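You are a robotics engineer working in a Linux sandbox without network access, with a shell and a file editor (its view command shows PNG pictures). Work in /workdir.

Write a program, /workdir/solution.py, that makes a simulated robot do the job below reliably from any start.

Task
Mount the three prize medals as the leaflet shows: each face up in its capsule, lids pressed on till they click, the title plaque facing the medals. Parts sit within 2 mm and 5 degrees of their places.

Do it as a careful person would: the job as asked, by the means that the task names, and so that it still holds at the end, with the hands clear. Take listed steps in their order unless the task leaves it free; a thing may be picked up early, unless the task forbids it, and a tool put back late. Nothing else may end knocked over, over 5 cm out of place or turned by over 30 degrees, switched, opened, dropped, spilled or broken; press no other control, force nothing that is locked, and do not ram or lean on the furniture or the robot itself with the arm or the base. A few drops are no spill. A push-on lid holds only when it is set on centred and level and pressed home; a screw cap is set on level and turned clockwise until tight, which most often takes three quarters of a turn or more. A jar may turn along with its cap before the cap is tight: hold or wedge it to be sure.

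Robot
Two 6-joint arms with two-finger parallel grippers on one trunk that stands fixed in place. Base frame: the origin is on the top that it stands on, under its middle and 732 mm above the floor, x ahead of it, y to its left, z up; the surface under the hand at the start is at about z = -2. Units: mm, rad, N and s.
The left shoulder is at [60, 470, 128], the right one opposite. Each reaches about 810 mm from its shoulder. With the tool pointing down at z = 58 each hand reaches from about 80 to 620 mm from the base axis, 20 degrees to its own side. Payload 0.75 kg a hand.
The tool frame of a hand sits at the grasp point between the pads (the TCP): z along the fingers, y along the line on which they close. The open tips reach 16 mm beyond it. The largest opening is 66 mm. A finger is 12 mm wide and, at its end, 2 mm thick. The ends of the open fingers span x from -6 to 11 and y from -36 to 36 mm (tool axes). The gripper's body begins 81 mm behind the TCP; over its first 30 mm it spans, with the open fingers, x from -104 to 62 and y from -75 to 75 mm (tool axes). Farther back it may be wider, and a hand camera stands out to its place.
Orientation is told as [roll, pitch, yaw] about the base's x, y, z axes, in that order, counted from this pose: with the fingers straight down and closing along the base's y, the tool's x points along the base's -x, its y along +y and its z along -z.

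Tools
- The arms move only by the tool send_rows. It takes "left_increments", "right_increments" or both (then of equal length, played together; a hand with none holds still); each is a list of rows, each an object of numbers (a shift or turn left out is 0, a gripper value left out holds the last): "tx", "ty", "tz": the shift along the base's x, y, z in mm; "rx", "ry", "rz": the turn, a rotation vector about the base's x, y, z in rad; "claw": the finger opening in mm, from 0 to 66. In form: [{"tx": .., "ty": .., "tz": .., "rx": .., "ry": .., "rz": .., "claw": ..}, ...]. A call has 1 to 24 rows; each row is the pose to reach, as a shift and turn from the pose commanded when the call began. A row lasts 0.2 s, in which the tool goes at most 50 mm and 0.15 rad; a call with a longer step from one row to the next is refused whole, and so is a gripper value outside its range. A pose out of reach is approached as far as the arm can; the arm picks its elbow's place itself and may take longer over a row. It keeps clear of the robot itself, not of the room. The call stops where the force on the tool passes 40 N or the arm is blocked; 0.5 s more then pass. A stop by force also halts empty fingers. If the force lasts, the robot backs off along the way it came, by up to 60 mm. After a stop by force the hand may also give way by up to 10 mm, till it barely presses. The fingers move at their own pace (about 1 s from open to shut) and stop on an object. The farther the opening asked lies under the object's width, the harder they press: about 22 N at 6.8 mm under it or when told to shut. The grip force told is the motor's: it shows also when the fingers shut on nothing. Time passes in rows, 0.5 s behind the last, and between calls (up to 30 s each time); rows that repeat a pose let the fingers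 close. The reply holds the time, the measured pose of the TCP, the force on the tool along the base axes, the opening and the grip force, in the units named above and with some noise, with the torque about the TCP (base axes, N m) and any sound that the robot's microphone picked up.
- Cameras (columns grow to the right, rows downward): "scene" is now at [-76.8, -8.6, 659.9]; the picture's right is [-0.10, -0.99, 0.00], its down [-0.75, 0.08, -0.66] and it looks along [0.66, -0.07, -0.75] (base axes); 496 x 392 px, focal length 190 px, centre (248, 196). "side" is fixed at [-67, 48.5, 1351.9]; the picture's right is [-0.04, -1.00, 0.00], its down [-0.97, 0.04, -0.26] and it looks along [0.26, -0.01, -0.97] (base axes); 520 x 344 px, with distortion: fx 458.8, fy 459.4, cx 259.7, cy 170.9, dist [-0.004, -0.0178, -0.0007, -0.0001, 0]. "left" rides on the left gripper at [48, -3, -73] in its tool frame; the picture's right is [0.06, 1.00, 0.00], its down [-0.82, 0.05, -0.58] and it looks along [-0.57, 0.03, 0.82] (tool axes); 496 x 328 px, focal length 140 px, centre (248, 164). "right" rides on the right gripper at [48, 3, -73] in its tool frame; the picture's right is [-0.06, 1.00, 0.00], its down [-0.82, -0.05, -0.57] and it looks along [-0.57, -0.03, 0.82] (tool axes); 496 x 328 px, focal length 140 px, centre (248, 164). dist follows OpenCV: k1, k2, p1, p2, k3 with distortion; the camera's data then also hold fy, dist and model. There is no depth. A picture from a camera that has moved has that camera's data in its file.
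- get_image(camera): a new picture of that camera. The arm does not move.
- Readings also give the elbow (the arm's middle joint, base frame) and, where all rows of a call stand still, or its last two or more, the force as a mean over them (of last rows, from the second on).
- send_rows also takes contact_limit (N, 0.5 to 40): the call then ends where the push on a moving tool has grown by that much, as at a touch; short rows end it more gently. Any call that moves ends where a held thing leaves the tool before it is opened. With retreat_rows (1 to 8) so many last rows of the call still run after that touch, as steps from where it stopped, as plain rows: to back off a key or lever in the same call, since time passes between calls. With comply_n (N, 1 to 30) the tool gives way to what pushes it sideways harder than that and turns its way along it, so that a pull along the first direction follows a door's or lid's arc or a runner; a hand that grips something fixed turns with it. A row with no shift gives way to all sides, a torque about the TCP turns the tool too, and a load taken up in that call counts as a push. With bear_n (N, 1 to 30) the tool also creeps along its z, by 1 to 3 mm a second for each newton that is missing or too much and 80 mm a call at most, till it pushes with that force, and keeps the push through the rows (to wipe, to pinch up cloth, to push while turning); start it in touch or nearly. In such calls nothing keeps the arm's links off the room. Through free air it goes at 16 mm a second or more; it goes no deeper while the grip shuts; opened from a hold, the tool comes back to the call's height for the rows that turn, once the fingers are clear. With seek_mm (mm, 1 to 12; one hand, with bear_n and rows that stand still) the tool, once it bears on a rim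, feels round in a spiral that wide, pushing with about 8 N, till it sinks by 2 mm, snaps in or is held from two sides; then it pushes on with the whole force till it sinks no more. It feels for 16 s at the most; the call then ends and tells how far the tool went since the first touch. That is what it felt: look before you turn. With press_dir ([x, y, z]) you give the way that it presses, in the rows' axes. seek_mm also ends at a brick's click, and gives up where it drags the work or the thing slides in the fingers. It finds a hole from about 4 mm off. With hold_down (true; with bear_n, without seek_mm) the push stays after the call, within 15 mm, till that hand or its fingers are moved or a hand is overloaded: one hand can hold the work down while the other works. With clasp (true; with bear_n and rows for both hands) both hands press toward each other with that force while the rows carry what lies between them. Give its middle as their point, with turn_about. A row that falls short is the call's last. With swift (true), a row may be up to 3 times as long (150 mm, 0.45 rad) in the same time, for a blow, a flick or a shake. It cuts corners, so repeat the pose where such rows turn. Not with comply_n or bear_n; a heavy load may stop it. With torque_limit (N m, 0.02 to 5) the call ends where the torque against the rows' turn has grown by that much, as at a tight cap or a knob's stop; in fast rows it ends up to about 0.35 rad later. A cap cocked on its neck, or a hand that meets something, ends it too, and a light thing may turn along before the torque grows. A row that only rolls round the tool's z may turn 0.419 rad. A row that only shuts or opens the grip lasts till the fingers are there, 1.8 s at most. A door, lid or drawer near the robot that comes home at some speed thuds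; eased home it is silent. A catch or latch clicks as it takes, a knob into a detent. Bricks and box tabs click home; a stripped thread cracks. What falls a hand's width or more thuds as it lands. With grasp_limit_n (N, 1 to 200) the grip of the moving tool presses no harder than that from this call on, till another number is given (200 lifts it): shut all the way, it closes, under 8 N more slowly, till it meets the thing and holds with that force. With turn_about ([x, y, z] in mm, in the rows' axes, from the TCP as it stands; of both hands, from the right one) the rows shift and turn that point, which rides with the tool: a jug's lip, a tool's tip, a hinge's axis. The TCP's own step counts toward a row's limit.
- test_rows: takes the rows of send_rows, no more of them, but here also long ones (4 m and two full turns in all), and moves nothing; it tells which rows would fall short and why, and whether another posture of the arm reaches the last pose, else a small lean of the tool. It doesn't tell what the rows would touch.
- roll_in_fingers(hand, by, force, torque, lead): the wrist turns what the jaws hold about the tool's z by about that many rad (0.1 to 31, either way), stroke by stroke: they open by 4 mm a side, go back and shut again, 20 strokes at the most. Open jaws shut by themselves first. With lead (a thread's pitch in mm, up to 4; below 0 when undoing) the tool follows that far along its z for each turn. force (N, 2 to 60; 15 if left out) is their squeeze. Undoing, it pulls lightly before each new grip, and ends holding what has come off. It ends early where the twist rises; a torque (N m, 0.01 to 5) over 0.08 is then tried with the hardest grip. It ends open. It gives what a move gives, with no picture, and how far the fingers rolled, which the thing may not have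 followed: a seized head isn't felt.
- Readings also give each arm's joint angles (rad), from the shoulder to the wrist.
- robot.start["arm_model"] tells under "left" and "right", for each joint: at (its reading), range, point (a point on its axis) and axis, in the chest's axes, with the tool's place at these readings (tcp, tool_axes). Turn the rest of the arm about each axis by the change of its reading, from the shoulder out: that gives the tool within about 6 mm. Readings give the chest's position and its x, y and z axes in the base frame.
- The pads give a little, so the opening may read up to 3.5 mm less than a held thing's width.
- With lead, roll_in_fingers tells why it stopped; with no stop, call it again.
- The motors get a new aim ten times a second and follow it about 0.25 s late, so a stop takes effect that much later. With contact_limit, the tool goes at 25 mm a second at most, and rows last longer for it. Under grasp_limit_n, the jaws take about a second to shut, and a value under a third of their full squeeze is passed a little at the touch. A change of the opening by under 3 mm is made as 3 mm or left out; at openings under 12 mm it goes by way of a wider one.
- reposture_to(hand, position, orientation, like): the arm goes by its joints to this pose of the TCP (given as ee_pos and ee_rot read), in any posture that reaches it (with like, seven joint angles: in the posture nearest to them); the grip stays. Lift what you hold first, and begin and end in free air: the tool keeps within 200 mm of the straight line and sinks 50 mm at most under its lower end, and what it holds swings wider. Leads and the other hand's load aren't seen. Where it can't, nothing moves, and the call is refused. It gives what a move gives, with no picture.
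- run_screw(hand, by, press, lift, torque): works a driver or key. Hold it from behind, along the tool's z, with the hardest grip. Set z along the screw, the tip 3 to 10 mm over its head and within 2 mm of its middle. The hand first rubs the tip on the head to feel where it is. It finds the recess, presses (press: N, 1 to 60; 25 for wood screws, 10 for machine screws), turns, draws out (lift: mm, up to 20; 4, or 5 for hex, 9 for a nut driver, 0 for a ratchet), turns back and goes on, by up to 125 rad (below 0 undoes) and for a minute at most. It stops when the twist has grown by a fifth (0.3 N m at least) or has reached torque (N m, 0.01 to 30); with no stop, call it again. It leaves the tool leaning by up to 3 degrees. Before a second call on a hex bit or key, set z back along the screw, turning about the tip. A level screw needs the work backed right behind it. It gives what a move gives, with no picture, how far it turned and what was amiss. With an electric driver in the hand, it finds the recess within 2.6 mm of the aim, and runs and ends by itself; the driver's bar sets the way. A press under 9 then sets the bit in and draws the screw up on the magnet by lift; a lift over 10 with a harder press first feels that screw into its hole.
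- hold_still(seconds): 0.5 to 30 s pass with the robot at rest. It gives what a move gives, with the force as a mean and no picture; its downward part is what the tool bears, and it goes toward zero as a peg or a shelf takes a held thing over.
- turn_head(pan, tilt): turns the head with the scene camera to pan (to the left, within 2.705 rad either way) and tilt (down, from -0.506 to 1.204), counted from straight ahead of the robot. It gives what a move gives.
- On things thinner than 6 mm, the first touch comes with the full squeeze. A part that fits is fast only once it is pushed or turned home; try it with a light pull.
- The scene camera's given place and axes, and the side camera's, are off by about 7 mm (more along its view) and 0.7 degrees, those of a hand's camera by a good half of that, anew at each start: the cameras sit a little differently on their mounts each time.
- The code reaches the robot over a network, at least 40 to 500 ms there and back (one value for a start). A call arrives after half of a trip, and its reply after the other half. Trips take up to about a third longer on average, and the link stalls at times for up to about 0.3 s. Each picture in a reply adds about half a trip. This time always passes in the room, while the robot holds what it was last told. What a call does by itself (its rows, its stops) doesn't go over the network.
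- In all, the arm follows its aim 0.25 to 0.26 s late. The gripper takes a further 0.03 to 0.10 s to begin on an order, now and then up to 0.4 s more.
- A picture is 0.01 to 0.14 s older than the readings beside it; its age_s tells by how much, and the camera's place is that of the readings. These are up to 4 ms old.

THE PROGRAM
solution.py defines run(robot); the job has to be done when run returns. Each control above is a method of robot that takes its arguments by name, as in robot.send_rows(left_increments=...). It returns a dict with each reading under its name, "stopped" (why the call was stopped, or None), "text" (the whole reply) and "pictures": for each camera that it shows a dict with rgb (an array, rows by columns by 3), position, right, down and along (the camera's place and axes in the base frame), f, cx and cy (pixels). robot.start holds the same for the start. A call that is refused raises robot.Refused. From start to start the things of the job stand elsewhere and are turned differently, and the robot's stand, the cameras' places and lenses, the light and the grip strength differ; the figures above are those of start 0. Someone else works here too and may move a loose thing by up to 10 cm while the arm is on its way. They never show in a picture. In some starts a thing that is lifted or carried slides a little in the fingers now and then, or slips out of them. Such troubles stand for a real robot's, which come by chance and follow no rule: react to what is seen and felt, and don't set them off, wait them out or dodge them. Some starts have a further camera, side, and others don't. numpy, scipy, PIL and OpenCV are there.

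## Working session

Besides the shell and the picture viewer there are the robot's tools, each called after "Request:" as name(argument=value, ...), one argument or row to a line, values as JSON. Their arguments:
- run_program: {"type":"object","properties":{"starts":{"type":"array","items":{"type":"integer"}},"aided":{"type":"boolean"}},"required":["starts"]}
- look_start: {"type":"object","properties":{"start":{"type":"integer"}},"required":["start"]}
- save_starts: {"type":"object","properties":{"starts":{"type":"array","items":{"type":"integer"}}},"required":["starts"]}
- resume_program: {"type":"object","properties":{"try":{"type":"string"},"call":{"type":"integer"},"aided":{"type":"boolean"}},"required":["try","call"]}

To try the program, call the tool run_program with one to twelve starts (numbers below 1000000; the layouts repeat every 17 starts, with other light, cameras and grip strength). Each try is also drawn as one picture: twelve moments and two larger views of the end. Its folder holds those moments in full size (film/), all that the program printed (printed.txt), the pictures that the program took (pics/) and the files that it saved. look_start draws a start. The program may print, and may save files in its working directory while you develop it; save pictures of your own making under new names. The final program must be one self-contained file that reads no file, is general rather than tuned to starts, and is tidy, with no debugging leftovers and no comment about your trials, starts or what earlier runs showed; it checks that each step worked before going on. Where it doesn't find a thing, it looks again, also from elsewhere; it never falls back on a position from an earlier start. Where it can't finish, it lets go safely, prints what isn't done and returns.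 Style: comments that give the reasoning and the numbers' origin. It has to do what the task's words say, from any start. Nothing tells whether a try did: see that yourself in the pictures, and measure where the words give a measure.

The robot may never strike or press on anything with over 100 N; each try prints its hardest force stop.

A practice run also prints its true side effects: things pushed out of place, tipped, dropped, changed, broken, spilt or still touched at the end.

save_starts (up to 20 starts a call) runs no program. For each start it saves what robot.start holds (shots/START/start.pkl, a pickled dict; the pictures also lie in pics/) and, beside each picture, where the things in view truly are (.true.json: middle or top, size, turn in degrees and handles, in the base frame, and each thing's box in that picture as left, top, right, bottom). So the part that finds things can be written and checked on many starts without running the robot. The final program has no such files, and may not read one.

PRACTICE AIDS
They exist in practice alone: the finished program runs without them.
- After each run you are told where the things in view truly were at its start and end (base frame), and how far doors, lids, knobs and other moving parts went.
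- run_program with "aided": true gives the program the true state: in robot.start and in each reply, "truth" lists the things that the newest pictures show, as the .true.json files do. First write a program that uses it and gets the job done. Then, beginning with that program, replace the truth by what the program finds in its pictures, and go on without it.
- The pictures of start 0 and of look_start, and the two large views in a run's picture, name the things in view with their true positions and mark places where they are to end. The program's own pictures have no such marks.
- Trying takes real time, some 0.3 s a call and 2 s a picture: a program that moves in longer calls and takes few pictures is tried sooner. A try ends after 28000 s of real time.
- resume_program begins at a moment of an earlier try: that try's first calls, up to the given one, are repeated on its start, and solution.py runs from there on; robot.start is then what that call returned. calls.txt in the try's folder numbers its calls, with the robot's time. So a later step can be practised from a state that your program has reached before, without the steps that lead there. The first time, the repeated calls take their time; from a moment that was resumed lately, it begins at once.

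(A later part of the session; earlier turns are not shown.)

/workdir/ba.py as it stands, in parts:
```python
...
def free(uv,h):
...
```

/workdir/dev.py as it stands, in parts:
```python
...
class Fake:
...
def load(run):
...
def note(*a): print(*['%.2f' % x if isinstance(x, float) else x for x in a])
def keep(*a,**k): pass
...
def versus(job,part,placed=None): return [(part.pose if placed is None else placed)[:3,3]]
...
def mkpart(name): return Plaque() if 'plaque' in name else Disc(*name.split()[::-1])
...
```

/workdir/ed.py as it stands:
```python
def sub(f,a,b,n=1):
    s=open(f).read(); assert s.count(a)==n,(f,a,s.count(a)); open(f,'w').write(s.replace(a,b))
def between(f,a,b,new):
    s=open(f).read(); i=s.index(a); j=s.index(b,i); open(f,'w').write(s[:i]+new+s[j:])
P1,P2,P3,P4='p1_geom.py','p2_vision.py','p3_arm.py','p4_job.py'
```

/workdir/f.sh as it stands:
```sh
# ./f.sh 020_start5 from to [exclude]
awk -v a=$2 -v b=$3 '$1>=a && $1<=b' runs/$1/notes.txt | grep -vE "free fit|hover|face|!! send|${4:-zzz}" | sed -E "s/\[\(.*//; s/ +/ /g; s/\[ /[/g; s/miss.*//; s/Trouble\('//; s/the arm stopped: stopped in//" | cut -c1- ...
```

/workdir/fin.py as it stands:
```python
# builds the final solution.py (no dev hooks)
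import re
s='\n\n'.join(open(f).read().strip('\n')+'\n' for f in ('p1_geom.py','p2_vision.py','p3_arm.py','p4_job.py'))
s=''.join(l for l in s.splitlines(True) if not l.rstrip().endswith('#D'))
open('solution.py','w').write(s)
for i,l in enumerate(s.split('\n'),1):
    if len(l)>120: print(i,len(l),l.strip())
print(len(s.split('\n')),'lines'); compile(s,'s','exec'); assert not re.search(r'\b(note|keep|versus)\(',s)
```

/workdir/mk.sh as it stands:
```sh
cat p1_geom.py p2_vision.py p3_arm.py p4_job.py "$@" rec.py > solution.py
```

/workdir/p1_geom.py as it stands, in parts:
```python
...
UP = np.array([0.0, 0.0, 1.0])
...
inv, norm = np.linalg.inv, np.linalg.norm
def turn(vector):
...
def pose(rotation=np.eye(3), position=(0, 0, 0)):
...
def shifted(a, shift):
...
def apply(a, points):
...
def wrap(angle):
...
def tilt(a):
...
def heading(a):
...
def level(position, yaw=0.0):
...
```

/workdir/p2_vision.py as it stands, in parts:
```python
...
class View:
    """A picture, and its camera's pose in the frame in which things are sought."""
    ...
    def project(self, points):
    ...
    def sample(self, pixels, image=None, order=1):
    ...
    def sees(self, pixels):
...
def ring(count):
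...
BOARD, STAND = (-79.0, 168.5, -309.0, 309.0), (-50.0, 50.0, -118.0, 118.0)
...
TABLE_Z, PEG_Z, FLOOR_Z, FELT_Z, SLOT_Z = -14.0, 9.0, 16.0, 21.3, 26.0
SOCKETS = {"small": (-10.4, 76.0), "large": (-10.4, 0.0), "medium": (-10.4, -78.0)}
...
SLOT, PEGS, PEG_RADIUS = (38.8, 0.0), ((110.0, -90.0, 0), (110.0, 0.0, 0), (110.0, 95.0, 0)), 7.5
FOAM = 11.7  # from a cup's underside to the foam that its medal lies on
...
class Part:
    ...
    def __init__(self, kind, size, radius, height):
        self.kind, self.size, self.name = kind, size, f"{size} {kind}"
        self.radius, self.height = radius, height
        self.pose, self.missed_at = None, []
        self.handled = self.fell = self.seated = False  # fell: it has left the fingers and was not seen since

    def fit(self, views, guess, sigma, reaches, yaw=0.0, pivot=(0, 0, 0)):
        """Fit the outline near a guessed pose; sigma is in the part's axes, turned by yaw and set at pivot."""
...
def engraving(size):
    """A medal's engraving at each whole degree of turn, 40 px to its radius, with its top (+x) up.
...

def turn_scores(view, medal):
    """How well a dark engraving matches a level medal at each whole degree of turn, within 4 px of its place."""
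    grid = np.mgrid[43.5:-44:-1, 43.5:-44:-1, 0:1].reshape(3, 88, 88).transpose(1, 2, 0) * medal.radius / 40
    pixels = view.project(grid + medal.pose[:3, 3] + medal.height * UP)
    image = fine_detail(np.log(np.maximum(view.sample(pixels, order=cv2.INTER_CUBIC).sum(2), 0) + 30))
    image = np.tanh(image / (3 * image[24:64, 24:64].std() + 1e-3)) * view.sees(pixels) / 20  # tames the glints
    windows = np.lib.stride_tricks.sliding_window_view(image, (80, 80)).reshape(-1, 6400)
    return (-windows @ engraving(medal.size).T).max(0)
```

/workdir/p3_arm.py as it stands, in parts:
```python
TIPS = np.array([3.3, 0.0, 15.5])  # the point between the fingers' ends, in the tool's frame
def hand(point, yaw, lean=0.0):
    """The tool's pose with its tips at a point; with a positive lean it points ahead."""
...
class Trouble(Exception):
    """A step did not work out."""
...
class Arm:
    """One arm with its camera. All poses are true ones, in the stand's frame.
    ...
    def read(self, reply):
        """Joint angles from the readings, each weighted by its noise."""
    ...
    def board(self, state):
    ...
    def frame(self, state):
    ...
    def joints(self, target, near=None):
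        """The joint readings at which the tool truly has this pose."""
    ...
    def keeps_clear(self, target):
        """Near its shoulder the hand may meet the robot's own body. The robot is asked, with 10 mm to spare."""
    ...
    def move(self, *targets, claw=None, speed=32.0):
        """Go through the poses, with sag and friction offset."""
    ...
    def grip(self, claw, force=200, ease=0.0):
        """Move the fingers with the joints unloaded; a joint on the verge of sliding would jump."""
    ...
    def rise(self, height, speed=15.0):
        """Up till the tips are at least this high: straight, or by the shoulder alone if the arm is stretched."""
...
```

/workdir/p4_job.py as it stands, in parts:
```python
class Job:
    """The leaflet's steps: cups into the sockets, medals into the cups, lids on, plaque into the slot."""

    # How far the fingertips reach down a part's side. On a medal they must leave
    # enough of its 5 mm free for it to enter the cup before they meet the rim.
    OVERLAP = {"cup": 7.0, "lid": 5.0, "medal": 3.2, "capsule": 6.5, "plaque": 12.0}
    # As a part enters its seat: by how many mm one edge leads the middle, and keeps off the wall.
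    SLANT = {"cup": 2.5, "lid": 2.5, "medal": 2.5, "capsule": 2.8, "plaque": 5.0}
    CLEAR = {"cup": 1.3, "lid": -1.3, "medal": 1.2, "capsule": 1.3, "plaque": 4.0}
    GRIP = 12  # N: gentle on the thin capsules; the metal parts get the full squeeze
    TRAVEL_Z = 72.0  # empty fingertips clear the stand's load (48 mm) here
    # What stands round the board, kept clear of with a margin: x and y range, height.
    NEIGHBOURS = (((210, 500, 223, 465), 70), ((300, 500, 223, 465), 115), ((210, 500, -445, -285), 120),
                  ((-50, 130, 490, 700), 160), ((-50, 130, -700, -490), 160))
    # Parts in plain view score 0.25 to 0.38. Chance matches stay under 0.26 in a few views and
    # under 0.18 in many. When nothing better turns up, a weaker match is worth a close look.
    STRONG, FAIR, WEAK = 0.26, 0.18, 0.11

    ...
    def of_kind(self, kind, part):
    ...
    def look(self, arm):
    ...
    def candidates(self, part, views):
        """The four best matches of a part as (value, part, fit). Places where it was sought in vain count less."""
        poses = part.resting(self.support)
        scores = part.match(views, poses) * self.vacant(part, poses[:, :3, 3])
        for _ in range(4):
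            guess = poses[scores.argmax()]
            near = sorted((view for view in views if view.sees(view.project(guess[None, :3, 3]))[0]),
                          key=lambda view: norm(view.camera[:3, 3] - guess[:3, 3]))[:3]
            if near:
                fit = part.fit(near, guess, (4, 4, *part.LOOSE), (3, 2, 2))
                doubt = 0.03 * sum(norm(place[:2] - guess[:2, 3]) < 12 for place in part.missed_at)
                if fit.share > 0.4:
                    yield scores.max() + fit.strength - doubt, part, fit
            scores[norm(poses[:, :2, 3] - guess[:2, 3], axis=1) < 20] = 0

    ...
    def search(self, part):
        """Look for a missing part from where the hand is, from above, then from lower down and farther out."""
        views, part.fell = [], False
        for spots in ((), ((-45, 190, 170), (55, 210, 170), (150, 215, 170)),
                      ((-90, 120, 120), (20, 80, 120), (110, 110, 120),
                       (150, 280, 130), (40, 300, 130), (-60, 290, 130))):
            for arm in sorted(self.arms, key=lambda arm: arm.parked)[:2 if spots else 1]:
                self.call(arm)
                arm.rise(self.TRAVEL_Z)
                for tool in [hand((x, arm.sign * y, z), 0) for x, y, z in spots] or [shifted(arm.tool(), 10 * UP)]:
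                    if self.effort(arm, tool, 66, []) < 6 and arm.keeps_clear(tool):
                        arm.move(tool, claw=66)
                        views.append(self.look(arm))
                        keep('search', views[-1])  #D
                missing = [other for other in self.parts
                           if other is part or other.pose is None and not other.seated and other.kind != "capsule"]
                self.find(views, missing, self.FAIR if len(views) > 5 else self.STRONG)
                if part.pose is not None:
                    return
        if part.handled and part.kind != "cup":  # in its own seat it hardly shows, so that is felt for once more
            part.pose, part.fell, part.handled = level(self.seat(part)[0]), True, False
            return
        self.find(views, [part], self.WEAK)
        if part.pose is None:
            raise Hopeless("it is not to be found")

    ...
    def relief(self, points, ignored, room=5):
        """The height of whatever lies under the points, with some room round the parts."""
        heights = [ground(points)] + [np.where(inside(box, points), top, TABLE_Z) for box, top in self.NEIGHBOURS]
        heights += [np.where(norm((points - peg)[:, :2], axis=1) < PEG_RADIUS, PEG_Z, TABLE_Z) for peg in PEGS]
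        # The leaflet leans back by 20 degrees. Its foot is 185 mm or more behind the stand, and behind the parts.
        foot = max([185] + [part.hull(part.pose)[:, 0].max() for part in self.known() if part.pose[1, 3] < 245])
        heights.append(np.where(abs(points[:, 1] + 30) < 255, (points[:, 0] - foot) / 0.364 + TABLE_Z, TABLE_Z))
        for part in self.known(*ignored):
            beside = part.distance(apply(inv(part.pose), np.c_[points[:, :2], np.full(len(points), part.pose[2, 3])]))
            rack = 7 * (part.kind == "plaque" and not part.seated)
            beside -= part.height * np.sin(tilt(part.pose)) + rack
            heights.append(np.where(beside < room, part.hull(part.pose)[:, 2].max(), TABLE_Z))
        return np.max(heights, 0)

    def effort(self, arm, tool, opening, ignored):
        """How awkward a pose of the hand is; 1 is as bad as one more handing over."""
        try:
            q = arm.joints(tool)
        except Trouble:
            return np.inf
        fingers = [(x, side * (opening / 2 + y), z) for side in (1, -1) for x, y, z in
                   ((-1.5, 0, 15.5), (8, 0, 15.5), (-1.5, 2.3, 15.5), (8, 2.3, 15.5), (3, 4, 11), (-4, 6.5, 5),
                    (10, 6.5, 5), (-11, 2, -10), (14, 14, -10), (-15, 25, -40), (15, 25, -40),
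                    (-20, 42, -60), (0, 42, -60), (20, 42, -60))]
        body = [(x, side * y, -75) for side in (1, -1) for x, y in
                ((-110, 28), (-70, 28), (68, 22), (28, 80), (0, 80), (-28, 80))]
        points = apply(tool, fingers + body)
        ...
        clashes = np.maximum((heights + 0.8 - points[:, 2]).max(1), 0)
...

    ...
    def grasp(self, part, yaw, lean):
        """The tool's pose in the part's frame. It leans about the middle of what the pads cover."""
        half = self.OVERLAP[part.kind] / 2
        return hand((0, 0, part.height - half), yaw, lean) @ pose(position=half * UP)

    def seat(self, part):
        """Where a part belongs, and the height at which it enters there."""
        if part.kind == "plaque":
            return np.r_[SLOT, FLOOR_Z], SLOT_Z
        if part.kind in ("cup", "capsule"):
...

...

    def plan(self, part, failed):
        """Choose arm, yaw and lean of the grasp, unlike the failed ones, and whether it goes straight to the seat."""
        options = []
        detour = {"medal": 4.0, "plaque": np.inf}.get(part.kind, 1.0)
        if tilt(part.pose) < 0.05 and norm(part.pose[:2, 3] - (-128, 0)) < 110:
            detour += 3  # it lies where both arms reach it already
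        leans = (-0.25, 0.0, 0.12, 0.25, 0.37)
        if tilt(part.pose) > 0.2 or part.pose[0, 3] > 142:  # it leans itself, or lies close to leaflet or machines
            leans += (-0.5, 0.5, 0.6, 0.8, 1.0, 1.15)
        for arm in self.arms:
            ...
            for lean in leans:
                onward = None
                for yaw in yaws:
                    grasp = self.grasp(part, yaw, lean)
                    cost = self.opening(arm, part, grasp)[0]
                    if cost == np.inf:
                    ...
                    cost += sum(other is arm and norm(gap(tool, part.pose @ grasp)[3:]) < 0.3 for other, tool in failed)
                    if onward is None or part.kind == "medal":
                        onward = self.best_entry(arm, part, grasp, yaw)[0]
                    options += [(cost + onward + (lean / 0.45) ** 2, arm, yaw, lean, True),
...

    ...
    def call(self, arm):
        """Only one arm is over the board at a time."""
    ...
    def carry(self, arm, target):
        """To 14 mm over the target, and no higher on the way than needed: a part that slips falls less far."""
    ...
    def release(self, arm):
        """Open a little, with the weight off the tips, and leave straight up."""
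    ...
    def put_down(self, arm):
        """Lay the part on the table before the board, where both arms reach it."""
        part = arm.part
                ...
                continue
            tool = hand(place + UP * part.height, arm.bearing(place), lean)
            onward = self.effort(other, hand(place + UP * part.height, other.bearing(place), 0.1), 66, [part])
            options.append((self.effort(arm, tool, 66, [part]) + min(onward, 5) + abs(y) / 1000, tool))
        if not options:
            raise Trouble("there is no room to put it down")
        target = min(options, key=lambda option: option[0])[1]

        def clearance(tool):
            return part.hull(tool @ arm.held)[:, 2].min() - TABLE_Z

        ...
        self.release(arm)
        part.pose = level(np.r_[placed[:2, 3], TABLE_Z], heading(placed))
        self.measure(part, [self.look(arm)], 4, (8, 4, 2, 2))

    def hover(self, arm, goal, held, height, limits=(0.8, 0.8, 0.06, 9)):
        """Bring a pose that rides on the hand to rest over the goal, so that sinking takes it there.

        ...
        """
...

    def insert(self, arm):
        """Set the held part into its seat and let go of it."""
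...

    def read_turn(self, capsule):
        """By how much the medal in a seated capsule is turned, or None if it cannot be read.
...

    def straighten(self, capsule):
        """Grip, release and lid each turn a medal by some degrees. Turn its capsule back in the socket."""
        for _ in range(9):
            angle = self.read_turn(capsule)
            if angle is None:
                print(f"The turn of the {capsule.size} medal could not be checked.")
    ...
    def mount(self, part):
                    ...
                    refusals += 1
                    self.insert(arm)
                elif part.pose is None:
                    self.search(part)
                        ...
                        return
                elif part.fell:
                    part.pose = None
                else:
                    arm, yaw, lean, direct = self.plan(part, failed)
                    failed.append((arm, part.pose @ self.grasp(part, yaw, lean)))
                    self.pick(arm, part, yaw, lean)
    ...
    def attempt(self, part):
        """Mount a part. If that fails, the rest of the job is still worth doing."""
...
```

```bash
cd /workdir && cat > x5.py <<'E'
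exec(open('dev.py').read())
R=sorted(sum((pickle.load(open('faces%d.pkl'%k,'rb')) for k in range(4)),[]),key=lambda r:r[:2]); O=[]
def dots(view,medal):
    pts=ring(180)*medal.radius*np.linspace(.70,.86,9)[:,None,None]+medal.height*UP
    px=view.project(apply(medal.pose,pts))
    im=np.log(view.sample(px).sum(2)+30)
    im=(im-gaussian_filter1d(im,3,axis=1,mode='wrap'))*view.sees(px)
    P=(abs(np.fft.rfft(im,axis=1))**2).mean(0)
    return P[28:33].mean()/np.r_[P[20:26],P[35:41]].mean(), np.sqrt(P[28:33].sum())/90
for r,n,name,fit,t,y,d in R:
    v=View.__new__(View); v.__dict__.update(d); v.rgb=cv2.imdecode(v.rgb,-1).astype(np.float32); v.clear=cv2.imdecode(v.clear,-1)
    P=mkpart(name); P.pose=fit; a,b=dots(v,P)
    O.append((r[9:],n,name[:3],t,round(float(a),1),round(float(b),3)))
import collections
G=collections.defaultdict(list)
for o in O: G[o[0],o[2],o[3]].append(o[4:6])
L=sorted(G.items(),key=lambda g:max(a for a,b in g[1]))
for k,v in L[:15]: print(k,v)
print([(k,v) for k,v in L if k[2]>5])
print(len(L),np.percentile([max(a for a,b in v) for k,v in L],[10,50,90]))
E
python3 x5.py
```

```text
('130', 'sma', 27) [(0.5, 0.023), (0.7, 0.043)]
('121', 'sma', 0) [(0.6, 0.003), (0.9, 0.005)]
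('150', 'med', 180) [(0.8, 0.002), (0.9, 0.004)]
('107', 'sma', 0) [(0.9, 0.006), (1.1, 0.014)]
('105', 'sma', 0) [(0.4, 0.006), (1.3, 0.014)]
('111', 'sma', 0) [(0.6, 0.008), (1.3, 0.014)]
('104', 'sma', 0) [(0.9, 0.008), (1.5, 0.01)]
('137', 'sma', 0) [(1.0, 0.015), (1.5, 0.021)]
('141', 'sma', 0) [(1.3, 0.009), (1.5, 0.016)]
('154', 'sma', 0) [(0.7, 0.019), (1.5, 0.031)]
('107', 'med', 0) [(1.6, 0.007), (0.7, 0.009)]
('108', 'sma', 0) [(0.5, 0.008), (1.6, 0.014)]
('103', 'sma', 0) [(0.2, 0.002), (1.7, 0.007)]
('113', 'sma', 0) [(1.6, 0.011), (1.7, 0.015)]
('124', 'med', 0) [(1.7, 0.008), (1.2, 0.008)]
[(('130', 'sma', 27), [(0.5, 0.023), (0.7, 0.043)]), (('150', 'med', 180), [(0.8, 0.002), (0.9, 0.004)]), (('111', 'med', 21), [(19.8, 0.032), (4.7, 0.022)]), (('146', 'sma', 25), [(14.2, 0.028), (46.1, 0.046)]), (('155', 'med', 21), [(7.2, 0.042), (48.6, 0.095)]), (('139', 'lar', 15), [(12.9, 0.061), (120.9, 0.142)])]
180 [ 1.99  7.45 23.9 ]
```

```bash
cd /workdir && grep " face" runs/027_start150/notes.txt | cut -c1-100; for f in runs/02[4-7]*/notes.txt; do awk '/ face/{n++; s=s" "$4; next} {if(n>3) print s; n=0; s=""}' $f; done
```

```text
391   face -8 0.7926293 0.53753453 at [-11.   -0.5  27.6] t0.0 TRUE [-11.6  -0.7  26.9] t0 y-8
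408   face 1 0.8229475 0.51713 at [-10.3  -0.5  27.8] t0.0 TRUE [-10.5  -1.6  26.9] t0 y2
413   face -2 0.8796922 0.6344305 at [-10.6  75.6  27.7] t0.0 TRUE [-10.8  76.   26.9] t0 y-2
418   face 128 0.12807095 0.10774028 at [-10.6 -78.8  27.9] t0.0 TRUE [-10.  -80.1  26.9] t180 y-4
420   face -59 0.13646767 0.12704057 at [-10.6 -78.8  27.9] t0.0 TRUE [-10.  -80.1  26.9] t180 y-4
422   face 91 0.13935243 0.1373136 at [-10.6 -78.8  27.9] t0.0 TRUE [-10.  -80.1  26.9] t180 y-4
424   face 27 0.14163908 0.13167581 at [-10.6 -78.8  27.9] t0.0 TRUE [-10.  -80.1  26.9] t180 y-4
428   face -89 0.14200337 0.13246186 at [-10.6 -78.8  27.9] t0.0 TRUE [-10.  -80.1  26.9] t180 y-4
 0.26773492 0.32077718 0.2433566 0.21029934
 0.37911844 0.31457177 0.45442548 0.27117604
 0.40748203 0.271459 0.43473276 0.2369802
 0.36293823 0.406282 0.49718118 0.24218313
 0.34588856 0.4800368 0.15384193 0.28593028 0.5395504
 0.35835952 0.551041 0.19613092 0.24922775 0.47571558
 0.12807095 0.13646767 0.13935243 0.14163908 0.14200337
```

```bash
cd /workdir && cat > e.py <<'E'
from ed import *
sub(P2,'''def turn_scores(view, medal):
    """How well a dark engraving matches a level medal at each whole degree of turn, within 4 px of its place."""''','''def turn_scores(view, medal, placed):
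    """How well a dark engraving matches the medal at each whole degree of turn, within 4 px of its place."""''')
sub(P2,"view.project(grid + medal.pose[:3, 3] + medal.height * UP)","view.project(apply(placed, grid + medal.height * UP))")
sub(P2,"        self.handled = self.fell = self.seated = False  # fell: it has left the fingers and was not seen since\n","        self.handled = self.fell = self.seated = False  # fell: it has left the fingers and was not seen since\n        self.face_down, self.flips = None, 0  # of a medal; None till it has been looked at\n")
sub(P4,"        heights += [np.where(norm((points - peg)[:, :2], axis=1) < PEG_RADIUS, PEG_Z, TABLE_Z) for peg in PEGS]\n","")
sub(P4,"        views, part.fell = [], False\n","        views, part.fell, part.face_down = [], False, None\n")
between(P4,"    def read_turn(self, capsule):","    def straighten(",'''    def read_turn(self, medal, placed):
        """By how much a medal is turned, or None if no engraving shows.

        From straight above, the polished face mirrors the black hand and hides its engraving.
        """
        scores, centre = np.zeros(360), np.r_[placed[:2, 3], 50]
        spots = [(45, 20, -0.3), (45, 80, 0), (50, 0, 0), (40, 50, 0)]  # ahead, aside and lean
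        tools = {arm: [level(centre, -arm.sign * yaw) @ hand((x, arm.sign * y, 0), 0, lean)
                       for yaw in (0, 1.3) for x, y, lean in spots] for arm in self.arms}
        efforts = {arm: [self.effort(arm, shifted(tool, -8 * UP), 66, []) for tool in tools[arm]] for arm in self.arms}
        for arm in sorted(self.arms, key=lambda arm: min(efforts[arm]) + arm.parked / 2):
            for tool, effort in zip(tools[arm], efforts[arm]):
                # A clear view scores 0.5 to 0.95 at the right turn and under 0.5 elsewhere, the plain back under 0.17.
                if scores.max() < 0.6 ** 3 and effort < 2.8 and arm.keeps_clear(tool):
                    self.call(arm)
                    arm.rise(centre[2])
                    arm.move(tool, claw=66)
                    view = self.look(arm)
                    seen = placed if medal.seated else medal.fit([view], placed, (3, 3, *medal.LOOSE), (4, 2, 2)).pose
                    one = turn_scores(view, medal, seen)  #D
                    scores += np.maximum(turn_scores(view, medal, seen), 0) ** 3
                    note('  face', arm.side, [t is tool for t in tools[arm]].index(True), (one.argmax() + 180) % 360 - 180, float(one.max()), float(np.roll(one, -one.argmax())[6:-5].max()), *versus(self, medal, seen)); keep('face', view, name=medal.name, fit=seen)  #D
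        return wrap(np.radians(scores.argmax())) if scores.max() > 0.38 ** 3 else None

''')
sub(P4,"        for _ in range(9):\n            angle = self.read_turn(capsule)\n","        for _ in range(12):\n            angle = self.read_turn(self.of_kind(\"medal\", capsule), level(capsule.pose[:3, 3] + FOAM * UP))\n")
sub(P4,'''                    if onward is None or part.kind == "medal":
''','''                    if part.face_down:
                        onward = 0.0 if lean == self.FLIP_LEANS[0] else np.inf
                    elif onward is None or part.kind == "medal":
''')
sub(P4,"        if tilt(part.pose) > 0.2 or part.pose[0, 3] > 142:  # it leans itself, or lies close to leaflet or machines\n",
"        if part.face_down or tilt(part.pose) > 0.2 or part.pose[0, 3] > 142:  # there leaflet and machines are near\n")
sub(P4,"    GRIP = 12 ","    FLIP_LEANS = (0.6, -0.45)  # rad, either way: the gripper's body stays 30 mm over the tips\n    GRIP = 12 ")
sub(P4,'''                    self.insert(arm)
''','''                    (self.turn_over if part.face_down else self.insert)(arm)
''')
sub(P4,'''                elif part.fell:
                    part.pose = None
''','''                elif part.fell:
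                    part.pose = None
                elif part.kind == "medal" and part.face_down is None:  # if neither side can be read, it ends as it lay
                    part.face_down = self.read_turn(part, part.pose) is None and part.flips < 4
''')
between(P4,'        """Lay the part on the table before','            tool = hand(place + UP * part.height','''        """Lay the part before the board, where both arms reach it. Metal shows only on the board, so it goes there."""
        part = arm.part
        other = self.arms[arm is self.arms[0]]
        axis = arm.held[:3, 2]
        lean = np.clip(np.arctan2(-axis[0], -axis[2]), -0.15, 0.45)
        options, places = [], [(-128, y, TABLE_Z) for y in range(-100, 101, 25)]
        if part.kind in ("medal", "plaque"):
            places = [(x, arm.sign * y, 0.0) for x in range(-30, 121, 30) for y in range(165, 256, 30)]
        for place in np.array(places):
            if not self.free(place, part):
                continue
''')
sub(P4,"    def effort(self, arm",'''    def free(self, place, part):
        """Whether there is room for a part and the open fingers at a place."""
        return self.relief(place + np.vstack([ring(12) * radius for radius in (10, 28, 44)]), [part]).max() <= place[2]

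    def effort(self, arm''')
sub(P4,"min(onward, 5) + abs(y) / 1000, tool))","min(onward, 5) + abs(place[1]) / 1000, tool))")
sub(P4,"        target = min(options, key=lambda option: option[0])[1]\n\n","        target, floor = min(options, key=lambda option: option[0])[1], places[0][2]\n\n")
sub(P4,"[:, 2].min() - TABLE_Z","[:, 2].min() - floor")
sub(P4,"np.r_[placed[:2, 3], TABLE_Z]","np.r_[placed[:2, 3], floor]")
sub(P4,"    def hover(self, arm",'''    def turn_over(self, arm):
        """Turn the held medal by 60 degrees with the wrist, and by the rest between the pads.

        For that it is drawn onto the board so low that its lower edge catches on the board's side.
        """
        medal, options = arm.part, []
        height = 0.87 * medal.radius + TABLE_Z / 2  # which puts that edge half way up the side
        for y in range(-270, 271, 20):
            places = [np.array([BOARD[0] + x, y, 0]) for x in (-medal.radius - 5, medal.radius + 15)]
            tools = [hand(place + height * UP, 0, self.FLIP_LEANS[1]) for place in places]
            effort = sum(self.effort(arm, tool, medal.width + 6, [medal]) for tool in tools)
            if effort < 15 and all(self.free(place, medal) for place in places) and arm.keeps_clear(tools[0]):
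                options.append((effort + abs(y) / 200, tools))
        if not options:
            raise Trouble("there is no room to turn it over")
        start, end = min(options, key=lambda option: option[0])[1]
        self.carry(arm, start)
        arm.grip(0, 6)
        arm.move(start, speed=8)
        note('  flip', apply(arm.tool(), TIPS), arm.width, 'F', arm.force); keep('flip', self.look(arm)); note('  ', *versus(self, medal))  #D
        arm.move(end, speed=5)
        note('  flip', apply(arm.tool(), TIPS), arm.width, 'F', arm.force); keep('flip', self.look(arm)); note('  ', *versus(self, medal))  #D
        self.release(arm)
        medal.pose, medal.flips = None, medal.flips + 1

    def hover(self, arm''')
E
python3 e.py; cat > t_flip.py <<'E'


def _only_medals(self):
    for part in self.parts:
        if part.kind == 'cup': part.pose0, part.seated = part.pose, False
    class Done(Exception): pass
    def stop(arm): raise Done
    plan = self.plan
    def plan2(part, failed):
        if part.face_down is False: raise Done
        return plan(part, failed)
    self.plan = plan2
    self.seat = lambda part: (np.r_[SOCKETS[part.size], 27.7], 33)
    for part in self.parts:
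        if part.kind == 'medal':
            part.face_down = True
            try: self.attempt(part)
            except Done: note('DONE', part.name, part.flips, *versus(self, part))
Job.mount_all = _only_medals
E
python3 fin.py; ./mk.sh t_flip.py
```

```text
416 121 leans = np.array([np.eye(3)] + [turn(axis * slope) for slope in np.arange(0.1, 1.25, 0.07) for axis in ring(12)])
1546 lines
```

Request:
run_program(
  starts=[149,152],
  aided=true,
)

```text
start 149: the program ran to its end; ended at 1693 s after 1088 calls; force stops 0; side effects: none; picture: runs/028_start149/film.png
truly, at the start (base frame, mm): small capsule cup middle [264.0, 352.0, 20.0], turned 69.0 degrees; bronze prize medal middle [360.0, 43.0, 23.0], turned -93.0 degrees; large capsule cup middle [295.0, 254.0, 20.0], turned 69.0 degrees; gold prize medal middle [356.0, -47.0, 23.0], turned -93.0 degrees; medium capsule cup middle [341.0, 323.0, 20.0], turned 4.0 degrees; silver prize medal middle [365.0, 138.0, 23.0], turned -93.0 degrees; title plaque middle [394.0, 257.0, 27.0], turned -93.0 degrees; small capsule lid middle [291.0, -136.0, 16.0], turned -139.0 degrees; large capsule lid middle [225.0, -246.0, 16.0], turned 147.0 degrees; medium capsule lid middle [217.0, -122.0, 16.0], turned -93.0 degrees; numbering press knob middle [251.0, -527.0, 72.0], turned to -0.0 degrees (shut 0.0, open 18.0); postage printer print key middle [528.0, -331.0, 127.0], slid to -0.0 (shut 0.0, open 3.0); postcard bundle middle [552.0, -557.0, 52.0], turned -112.0 degrees; postcard bundle middle [542.0, -547.0, 30.0], turned -86.0 degrees; numbering press middle [255.0, -527.0, 40.0], turned -93.0 degrees; postage printer middle [540.0, -331.0, 60.0], turned -93.0 degrees
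truly, at the end (base frame, mm): small capsule cup middle [264.0, 352.0, 20.0], turned 69.0 degrees; bronze prize medal middle [327.0, -212.0, 14.0], turned -104.0 degrees; large capsule cup middle [295.0, 254.0, 20.0], turned 69.0 degrees; gold prize medal middle [360.0, -125.0, 14.0], turned -97.0 degrees; medium capsule cup middle [341.0, 323.0, 20.0], turned 4.0 degrees; silver prize medal middle [228.0, 218.0, 14.0], turned -115.0 degrees; title plaque middle [394.0, 257.0, 27.0], turned -93.0 degrees; small capsule lid middle [291.0, -136.0, 16.0], turned -139.0 degrees; large capsule lid middle [225.0, -246.0, 16.0], turned 147.0 degrees; medium capsule lid middle [217.0, -122.0, 16.0], turned -93.0 degrees; numbering press knob middle [251.0, -527.0, 72.0], turned to -0.0 degrees (shut 0.0, open 18.0); library seal press lever middle [288.0, 622.0, 130.0], turned to -0.0 degrees (shut 0.0, open 26.0); numbering press middle [255.0, -527.0, 40.0], turned -93.0 degrees; library seal press seal die middle [315.0, 621.0, 56.0], slid to -0.0 (shut 0.0, open 16.0); postage printer print key middle [528.0, -331.0, 127.0], slid to -0.0 (shut 0.0, open 3.0); library seal press middle [315.0, 621.0, 47.0], turned -93.0 degrees
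truly, parts that move: numbering press knob turns from 0 (shut) to 18 (open) degrees: -0 at the start, -0 to -0 on the way, -0 at the end; postage printer print key slides from 0 (shut) to 3 (open) mm: -0 at the start, -0 to -0 on the way, -0 at the end; library seal press lever turns from 0 (shut) to 26 (open) degrees: -0 at the start, -0 to -0 on the way, -0 at the end; library seal press seal die slides from 0 (shut) to 16 (open) mm: -0 at the start, -0 to -0 on the way, -0 at the end; sleeve heat sealer bar turns from 0 (shut) to 24 (open) degrees: -0 at the start, -0 to -0 on the way, -0 at the end
small medal: every try has failed
medium medal: every try has failed
Not done: large cup, small cup, medium cup, large medal, small medal, medium medal, large lid, small lid, medium lid, large capsule, small capsule, medium capsule, title plaque

start 152: the program ran to its end; ended at 666 s after 506 calls; force stops 0; side effects: medals bronze is still touched; picture: runs/028_start152/film.png
truly, at the start (base frame, mm): small capsule cup middle [146.0, 311.0, 14.0], turned -157.0 degrees; bronze prize medal middle [374.0, 68.0, 21.0], turned -83.0 degrees; large capsule cup middle [245.0, 244.0, 18.0], turned 100.0 degrees; gold prize medal middle [385.0, -21.0, 21.0], turned -83.0 degrees; medium capsule cup middle [295.0, 364.0, 18.0], turned -118.0 degrees; silver prize medal middle [363.0, 162.0, 21.0], turned -83.0 degrees; title plaque middle [372.0, 284.0, 26.0], turned -83.0 degrees; small capsule lid middle [390.0, -177.0, 14.0], turned 45.0 degrees; large capsule lid middle [243.0, -228.0, 14.0], turned 119.0 degrees; medium capsule lid middle [310.0, -124.0, 14.0], turned 99.0 degrees; numbering press knob middle [363.0, -512.0, 71.0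], turned to -0.0 degrees (shut 0.0, open 18.0); numbering press middle [367.0, -512.0, 39.0], turned -83.0 degrees; library seal press lever middle [206.0, 627.0, 128.0], turned to -0.0 degrees (shut 0.0, open 26.0); library seal press seal die middle [232.0, 630.0, 55.0], slid to -0.0 (shut 0.0, open 16.0); sleeve heat sealer bar middle [541.0, 436.0, 92.0], turned to -0.0 degrees (shut 0.0, open 24.0); postage printer print key middle [603.0, -272.0, 126.0], slid to -0.0 (shut 0.0, open 3.0)
truly, at the end (base frame, mm): small capsule cup middle [146.0, 311.0, 14.0], turned -158.0 degrees; bronze prize medal middle [373.0, 67.0, 40.0], turned -84.0 degrees; large capsule cup middle [245.0, 244.0, 18.0], turned 100.0 degrees; gold prize medal middle [404.0, -96.0, 12.0], turned -14.0 degrees; medium capsule cup middle [295.0, 364.0, 18.0], turned -118.0 degrees; silver prize medal middle [363.0, 162.0, 21.0], turned -83.0 degrees; title plaque middle [372.0, 284.0, 26.0], turned -83.0 degrees; small capsule lid middle [390.0, -177.0, 14.0], turned 45.0 degrees; large capsule lid middle [243.0, -228.0, 14.0], turned 119.0 degrees; medium capsule lid middle [310.0, -124.0, 14.0], turned 99.0 degrees; medal board middle [310.0, 60.0, 8.0], turned -83.0 degrees; medal stand middle [265.0, 55.0, 23.0], turned -83.0 degrees; medal leaflet middle [551.0, 84.0, 128.0], turned -82.0 degrees; library seal press lever middle [206.0, 627.0, 128.0], turned to -0.0 degrees (shut 0.0, open 26.0); library seal press seal die middle [232.0, 630.0, 55.0], slid to -0.0 (shut 0.0, open 16.0); sleeve heat sealer bar middle [541.0, 436.0, 92.0], turned to -0.0 degrees (shut 0.0, open 24.0)
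truly, parts that move: numbering press knob turns from 0 (shut) to 18 (open) degrees: -0 at the start, -0 to -0 on the way, -0 at the end; library seal press lever turns from 0 (shut) to 26 (open) degrees: -0 at the start, -0 to -0 on the way, -0 at the end; library seal press seal die slides from 0 (shut) to 16 (open) mm: -0 at the start, -0 to -0 on the way, -0 at the end; sleeve heat sealer bar turns from 0 (shut) to 24 (open) degrees: -0 at the start, -0 to -0 on the way, -0 at the end; postage printer print key slides from 0 (shut) to 3 (open) mm: -0 at the start, -0 to -0 on the way, -0 at the end
large medal: every try has failed
small medal: every try has failed
medium medal: every try has failed
Not done: large cup, small cup, medium cup, large medal, small medal, medium medal, large lid, small lid, medium lid, large capsule, small capsule, medium capsule, title plaque
```

```bash
cd /workdir && ./f.sh 028_start149 24 330 "pre|measure|held" | tail -n +11 | head -70 | cut -c1-120;  ./f.sh 028_start152 25 600 "pre|measure|held" | head -40 | cut -c1-120; grep " face" runs/028_start149/notes.txt | head -20 | sed -E 's/ +/ /g' | cut -c1-110
```

```text
24 found medium medal 0.32 0.91 at [110.4 95.1 8.4] t2.0 TRUE [110. 95.1 8.9] t0 y0
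24 found title plaque 0.24 0.75 at [132.8 214.8 -0. ] t0.2 TRUE [133. 215.4 -0.6] t0 y0
24 PLAN large medal 2.79 right yaw 58.58 lean 0.60 direct True
35 grip 43.80 jump [0.2 -0.3 -0. ]
37 TROUBLE large medal there is no room to turn it over')
47 PLAN large medal 4.20 right yaw 51.82 lean 0.00 direct False
56 grip 43.80 jump [0.6 0.8 -0.1]
68 PLAN large medal 4.20 right yaw 52.61 lean 0.00 direct False
79 grip 43.80 jump [0. 0.5 -0. ]
91 PLAN large medal 4.20 right yaw 52.44 lean 0.00 direct False
100 grip 43.80 jump [0.3 0.4 -0.6]
112 PLAN large medal 4.20 right yaw 52.41 lean 0.00 direct False
123 grip 43.80 jump [0.7 0.9 0.3]
135 PLAN large medal 4.20 right yaw 52.32 lean 0.00 direct False
146 grip 43.80 jump [0.2 1. -0.4]
158 PLAN large medal 4.20 right yaw 52.16 lean 0.00 direct False
169 grip 43.80 jump [1. 0.8 0.2]
178 found large medal 0.37 1.00 at [118.4 -166.9 -0.2] t1.1 TRUE [118.2 -167.8 -0.1] t0 y-4
180 DONE large medal 0 at [118.4 -166.9 -0.2] t1.1 TRUE [118.2 -167.8 -0.1] t0 y-4
180 PLAN small medal 2.69 right yaw 62.59 lean 0.60 direct True
192 grip 29.90 jump [0.1 0.1 0.2]
194 TROUBLE small medal there is no room to turn it over')
204 PLAN small medal 4.20 right yaw 43.43 lean 0.00 direct False
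213 grip 29.90 jump [0.3 0.4 0. ]
225 PLAN small medal 4.20 right yaw 46.51 lean 0.00 direct False
238 grip 29.90 jump [0.8 0.9 -0.1]
250 PLAN small medal 4.20 right yaw 46.55 lean 0.00 direct False
259 grip 29.90 jump [0.6 0.7 -0.1]
271 PLAN small medal 4.20 right yaw 46.50 lean 0.00 direct False
280 grip 29.90 jump [-0.4 0.4 -0.2]
292 PLAN small medal 4.20 right yaw 46.56 lean 0.00 direct False
303 grip 29.90 jump [0.1 0.7 0. ]
315 PLAN small medal 4.20 right yaw 46.48 lean 0.00 direct False
324 grip 29.90 jump [0.1 0.2 -0. ]

33 grip 44.20 jump [0.2 -0.7 -0.1]
35 TROUBLE large medal there is no room to turn it over')
45 PLAN large medal 4.21 right yaw 55.95 lean 0.00 direct False
54 grip 44.20 jump [-0.7 -0.4 0. ]
66 PLAN large medal 4.21 right yaw 55.63 lean 0.00 direct False
77 grip 43.80 jump [0. -0.1 0. ]
89 PLAN large medal 4.21 right yaw 55.23 lean 0.00 direct False
98 grip 44.20 jump [0.6 0.4 0.3]
110 PLAN large medal 4.21 right yaw 55.15 lean 0.00 direct False
121 grip 44.20 jump [-0.1 -0.6 0. ]
133 PLAN large medal 4.21 right yaw 55.45 lean 0.00 direct False
142 grip 44.20 jump [0.1 0.2 0.3]
154 PLAN large medal 4.21 right yaw 55.23 lean 0.00 direct False
163 grip 44.20 jump [-0.4 -0.4 -0. ]
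175 PLAN large medal 4.21 right yaw 55.34 lean 0.00 direct False
184 grip 44.20 jump [0.4 0.6 0.2]
196 PLAN large medal 4.21 right yaw 55.71 lean 0.00 direct False
209 grip 44.20 jump [0.8 0.4 0.1]
221 PLAN large medal 4.21 right yaw 55.79 lean 0.00 direct False
230 grip 44.20 jump [0. -0.1 0.2]
242 PLAN large medal 4.21 right yaw 55.43 lean 0.00 direct False
253 grip 43.80 jump [0.1 -0. 0.3]
265 PLAN large medal 4.21 right yaw 55.69 lean 0.00 direct False
278 grip 44.20 jump [-0.2 -0. 0.2]
290 PLAN large medal 4.21 right yaw 55.63 lean 0.00 direct False
299 grip 44.20 jump [-1. -1.3 0.3]
311 PLAN large medal 4.21 right yaw 55.50 lean 0.00 direct False
324 grip 44.20 jump [0.6 -0.3 0.3]
336 PLAN large medal 4.21 right yaw 55.38 lean 0.00 direct False
345 grip 44.20 jump [-0.1 0.1 -0.4]
357 PLAN large medal 4.21 right yaw 55.58 lean 0.00 direct False
368 grip 43.80 jump [0.5 -0.6 -0.4]
380 PLAN large medal 4.21 right yaw 55.36 lean 0.00 direct False
391 grip 44.20 jump [0.2 0.2 -0. ]
403 PLAN large medal 4.21 right yaw 55.02 lean 0.00 direct False
413 grip 44.20 jump [-0.2 -0.3 -0.4]
425 PLAN large medal 4.21 right yaw 55.33 lean 0.00 direct False
434 grip 43.80 jump [-0.6 0.3 -0.2]
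446 PLAN large medal 4.21 right yaw 55.59 lean 0.00 direct False
457 grip 44.20 jump [0. 0.5 -0.6]
180 face right 6 -5 0.57 0.54 at [ 118. -167.7 -0.3] t1.0 TRUE [ 118.2 -167.8 -0.1] t0 y-4
677 face left 0 80 0.15 0.15 at [-45. 169.9 -1.6] t0.3 TRUE [-44. 170.5 -0.1] t180 y-35
679 face left 1 169 0.15 0.15 at [-44.7 168.5 -1.8] t2.2 TRUE [-44. 170.4 -0.1] t180 y-35
681 face left 2 -156 0.16 0.15 at [-44.7 170.6 -1.9] t1.5 TRUE [-44. 170.5 -0.1] t180 y-35
683 face left 3 55 0.14 0.14 at [-44.4 169.6 -1.6] t1.9 TRUE [-44. 170.4 -0.1] t180 y-35
685 face left 4 -146 0.15 0.14 at [-45.2 171.5 -1.1] t0.9 TRUE [-44.1 170.5 -0.1] t180 y-35
687 face left 5 -171 0.15 0.12 at [-46.2 170.1 -1.8] t0.1 TRUE [-44. 170.4 -0.1] t180 y-35
689 face left 6 172 0.16 0.16 at [-44.5 170.9 -2. ] t0.8 TRUE [-44.1 170.4 -0.1] t180 y-35
691 face left 7 -179 0.15 0.13 at [-45.5 170.5 -1.8] t0.5 TRUE [-44.1 170.4 -0.1] t180 y-35
1004 face left 0 -163 0.16 0.15 at [-30.4 165.8 -1.3] t1.3 TRUE [-29.8 167.2 -0.1] t180 y48
1006 face left 1 -68 0.15 0.15 at [-30. 164.1 -2. ] t2.4 TRUE [-29.8 167.1 -0.1] t180 y48
1008 face left 2 164 0.14 0.13 at [-30.4 166.5 -1.6] t2.6 TRUE [-29.8 167.2 -0.1] t180 y48
1010 face left 3 -78 0.14 0.14 at [-30. 165.1 -2. ] t3.0 TRUE [-29.8 167.1 -0.1] t180 y48
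1012 face left 4 -173 0.15 0.15 at [-30.4 166.8 -1.5] t0.3 TRUE [-29.9 167.2 -0.1] t180 y48
1014 face left 5 122 0.14 0.14 at [-31.6 165.5 -2.3] t0.4 TRUE [-29.9 167.1 -0.1] t180 y48
1016 face left 6 -120 0.14 0.13 at [-30.1 166.9 -1.9] t1.7 TRUE [-29.8 167.2 -0.1] t180 y48
1018 face left 7 165 0.14 0.13 at [-30.7 166. -2. ] t0.2 TRUE [-29.9 167.1 -0.1] t180 y48
```

```bash
cd /workdir && ./f.sh 028_start149 560 1100 "pre|measure|held|grip" | grep -v "4.2[01] .* lean 0.00 direct False" | head -50 | cut -c1-120; python3 sh.py 028_start149 flip 0 2000 "(148,50,348,220)" 1
```

```text
644 HOPELESS small medal Hopeless('every try has failed')
645 PLAN medium medal 2.88 left yaw -44.37 lean 0.60 direct True
666 flip [-103.2 170.5 9.9] 37.70 F [0.4 -0.1 2. ]
667 at [-104.8 170.7 9.1] t60.1 TRUE [-106.3 171.4 10.2] t60 y23
668 flip [-44. 169.3 9.7] 37.40 F [-4.4 2.8 -0.1]
669 at [-45.6 169.6 8.8] t59.7 TRUE [-50.2 171.2 9.1] t154 y-33
675 found medium medal 0.34 1.00 at [-44.4 170. -1.4] t1.1 TRUE [-44.1 170.4 -0.1] t180 y-35
691 PLAN medium medal 8.09 left yaw -141.18 lean 0.00 direct False
1002 found medium medal 0.32 1.00 at [-29.8 165.8 -1.2] t2.2 TRUE [-29.8 167.2 -0.1] t180 y48
1018 PLAN medium medal 7.78 left yaw 18.33 lean 0.00 direct False
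1087 HOPELESS medium medal Hopeless('every try has failed')
1088 END real 1734.96 cpu 177.35
```

View /workdir/v/a.png

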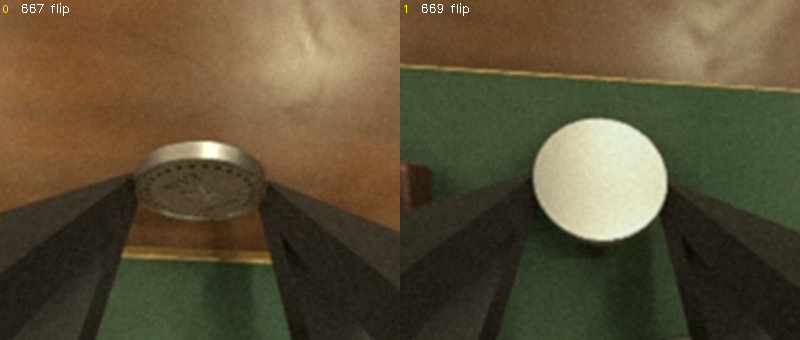

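```bash
cd /workdir && cat > e.py <<'E'
from ed import *
sub(P2,"        leans = np.array([np.eye(3)] + [turn(axis * slope) for slope in np.arange(0.1, 1.25, 0.07) for axis in ring(12)])\n","        slopes = np.arange(0.1, 1.25, 0.07)\n        leans = np.array([np.eye(3)] + [turn(axis * slope) for slope in slopes for axis in ring(12)])\n")
sub(P4,'''                if fit.share > 0.4:
                    yield''','''                if tilt(guess) == 0 and tilt(fit.pose) < 0.08 and abs(fit.x[2]) < 3:  # flat on what is under it
                    fit.pose = level(np.r_[fit.pose[:2, 3], guess[2, 3]], heading(fit.pose))
                if fit.share > 0.4:
                    yield''')
between(P4,'''        """The tool's pose in the part's frame.''','    def seat(self','''        """The tool's pose in the part's frame. It leans about the middle of what the pads cover.

        A medal is so thin that this has to be near the tips' lower corner, or that would meet the board.
        """
        half, corner = self.OVERLAP[part.kind] / 2, np.clip(4.5 * lean, -2.7, 2.7) * (part.kind == "medal")
        return hand((0, 0, part.height - half), yaw, lean) @ pose(position=(-corner, 0, half))

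''')
sub(P4,"for radius in (10, 28, 44)]), [part]).max() <= place[2]","for radius in (10, 28, 44)]), [part]).max() <= place[2]")
between(P4,"        return self.relief(place + np.vstack([ring(12) * radius","    def effort(self, arm",'''        around = np.vstack([ring(16) * share * (part.radius + 15) for share in (0.3, 0.65, 1)])
        return self.relief(place + around, [part]).max() <= place[2]

''')
sub(P4,"    def plan(self, part, failed):",'''    def best_sweep(self, arm, medal):
        """The least effort of drawing a medal over the board's near edge, with the tool's first and last pose."""
        options = [(np.inf, None, None)]
        height = 0.87 * medal.radius + TABLE_Z / 2  # leaning by 60 degrees, it reaches half way down the board's side
        for y in range(-270, 271, 20):
            places = [np.array([BOARD[0] + x, y, 0]) for x in (-medal.radius - 5, medal.radius + 15)]
            if all(self.free(place, medal) for place in places):
                tools = [hand(place + height * UP, 0, self.FLIP_LEANS[1]) for place in places]
                effort = max(self.effort(arm, tool, medal.width + 6, [medal]) for tool in tools)
                options.append((effort + abs(y) / 200, *tools))
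        return min(options, key=lambda option: option[0])

    def plan(self, part, failed):''')
sub(P4,'''                    if part.face_down:
                        onward = 0.0 if lean == self.FLIP_LEANS[0] else np.inf
                    elif onward is None or part.kind == "medal":
''','''                    if onward is None or part.kind == "medal" and not part.face_down:
''')
sub(P4,'''                onward = None
''','''                onward = None
                if part.face_down:
                    onward = self.best_sweep(arm, part)[0] - 3 if lean == self.FLIP_LEANS[0] else np.inf
''')
between(P4,"        medal, options = arm.part, []\n","        self.carry(arm, start)",'''        medal = arm.part
        effort, start, end = self.best_sweep(arm, medal)
        if effort > 10:
            raise Trouble("there is no room to turn it over")
''')
sub(P4,"[(x, arm.sign * y, 0.0) for x in range(-30, 121, 30) for y in range(165, 256, 30)]","[(x, y, 0.0) for x in range(-20, 131, 30) for y in range(-255, 256, 30)]")
sub(P4,"        detour = {\"medal\": 4.0, \"plaque\": np.inf}.get(part.kind, 1.0)\n","        detour = {\"medal\": 7.0 if part.face_down else 4.0, \"plaque\": np.inf}.get(part.kind, 1.0)\n")
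sub(P4,"self.best_sweep(arm, part)[0] - 3 if","self.best_sweep(arm, part)[0] if")
E
python3 e.py; cat > x6.py <<'E'
exec(open('dev.py').read())
Arm.keeps_clear=lambda s,t:True
s=pickle.load(open('shots/0/start.pkl','rb'))
for st in ((238,-86,1),(290,-92,0),(262,80,2),(250,49,-3)):
    J=Job(Fake(s)); S=level((*st[:2],10),np.radians(st[2]))
    for a in J.arms: a.base=inv(S)
    for p in J.parts[:3]: p.pose=level(J.seat(p)[0])
    J.parts[-1].pose=level((133,215,0)); p=J.parts[3]; p.face_down=True
    print(st,[(round(float(e),1),None if t is None else apply(t,TIPS).round(),None if t is None else a.joints(t).round(1)) for a in J.arms for e,t,_ in [J.best_sweep(a,p)]])
    for c in ((80,-14,0),(85,-130,0),(85,130,0),(-35,-170,0),(-35,170,0),(140,-40,0)):
        p.pose=level(c); J.plan(p,[])
g=J.grasp(p,0,.6); print(apply(g,[(-1.5,0,15.5),(8,0,15.5)]))
E
python3 x6.py
```

```text
(238, -86, 1) [(1.6, array([-107.,  170.,   13.]), array([1.2, 0.4, 1.8, 0.4, 1.2, 1. ])), (1.5, array([-107., -170.,   13.]), array([0.9, 0. , 2.4, 0.4, 1.1, 0.7]))]
PLAN large medal 4.67 right yaw 11.22 lean 0.60 direct True
PLAN large medal 4.46 right yaw 42.93 lean 0.60 direct True
PLAN large medal 4.32 right yaw 76.50 lean 0.60 direct True
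PLAN large medal 4.26 right yaw 54.64 lean 0.60 direct True
PLAN large medal 4.26 right yaw 74.81 lean 0.60 direct True
PLAN large medal 4.26 right yaw 46.40 lean 0.60 direct True
(290, -92, 0) [(1.5, array([-107.,  170.,   13.]), array([1.1, 0.5, 1.6, 0.4, 1.3, 0.9])), (1.5, array([-107., -170.,   13.]), array([0.8, 0.1, 2.2, 0.3, 1.2, 0.6]))]
PLAN large medal 4.62 right yaw 6.61 lean 0.60 direct True
PLAN large medal 4.24 right yaw 38.21 lean 0.60 direct True
PLAN large medal 4.29 right yaw 72.53 lean 0.60 direct True
PLAN large medal 4.24 right yaw 46.85 lean 0.60 direct True
PLAN large medal 4.24 right yaw 70.42 lean 0.60 direct True
PLAN large medal 4.24 right yaw 42.41 lean 0.60 direct True
(262, 80, 2) [(1.5, array([-107.,  170.,   13.]), array([0.9, 0. , 2.3, 0.4, 1.1, 0.7])), (1.5, array([-107., -170.,   13.]), array([1.1, 0.4, 1.7, 0.4, 1.3, 0.9]))]
PLAN large medal 4.63 left yaw -13.90 lean 0.60 direct True
PLAN large medal 4.26 left yaw -62.60 lean 0.60 direct True
PLAN large medal 4.46 left yaw -44.34 lean 0.60 direct True
PLAN large medal 4.26 left yaw -74.89 lean 0.60 direct True
PLAN large medal 4.26 left yaw -55.98 lean 0.60 direct True
PLAN large medal 4.26 left yaw -53.09 lean 0.60 direct True
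(250, 49, -3) [(1.5, array([-107.,  170.,   13.]), array([0.9, 0.1, 2.2, 0.4, 1.2, 0.7])), (1.6, array([-107., -170.,   13.]), array([1.1, 0.3, 1.9, 0.5, 1.2, 0.9]))]
PLAN large medal 4.60 left yaw -12.54 lean 0.60 direct True
PLAN large medal 4.26 left yaw -61.25 lean 0.60 direct True
PLAN large medal 4.46 left yaw -43.41 lean 0.60 direct True
PLAN large medal 4.26 left yaw -73.08 lean 0.60 direct True
PLAN large medal 4.26 left yaw -53.71 lean 0.60 direct True
PLAN large medal 4.26 left yaw -52.03 lean 0.60 direct True
[[ 7.09  0.    6.31]
 [-0.75  0.    0.95]]
```

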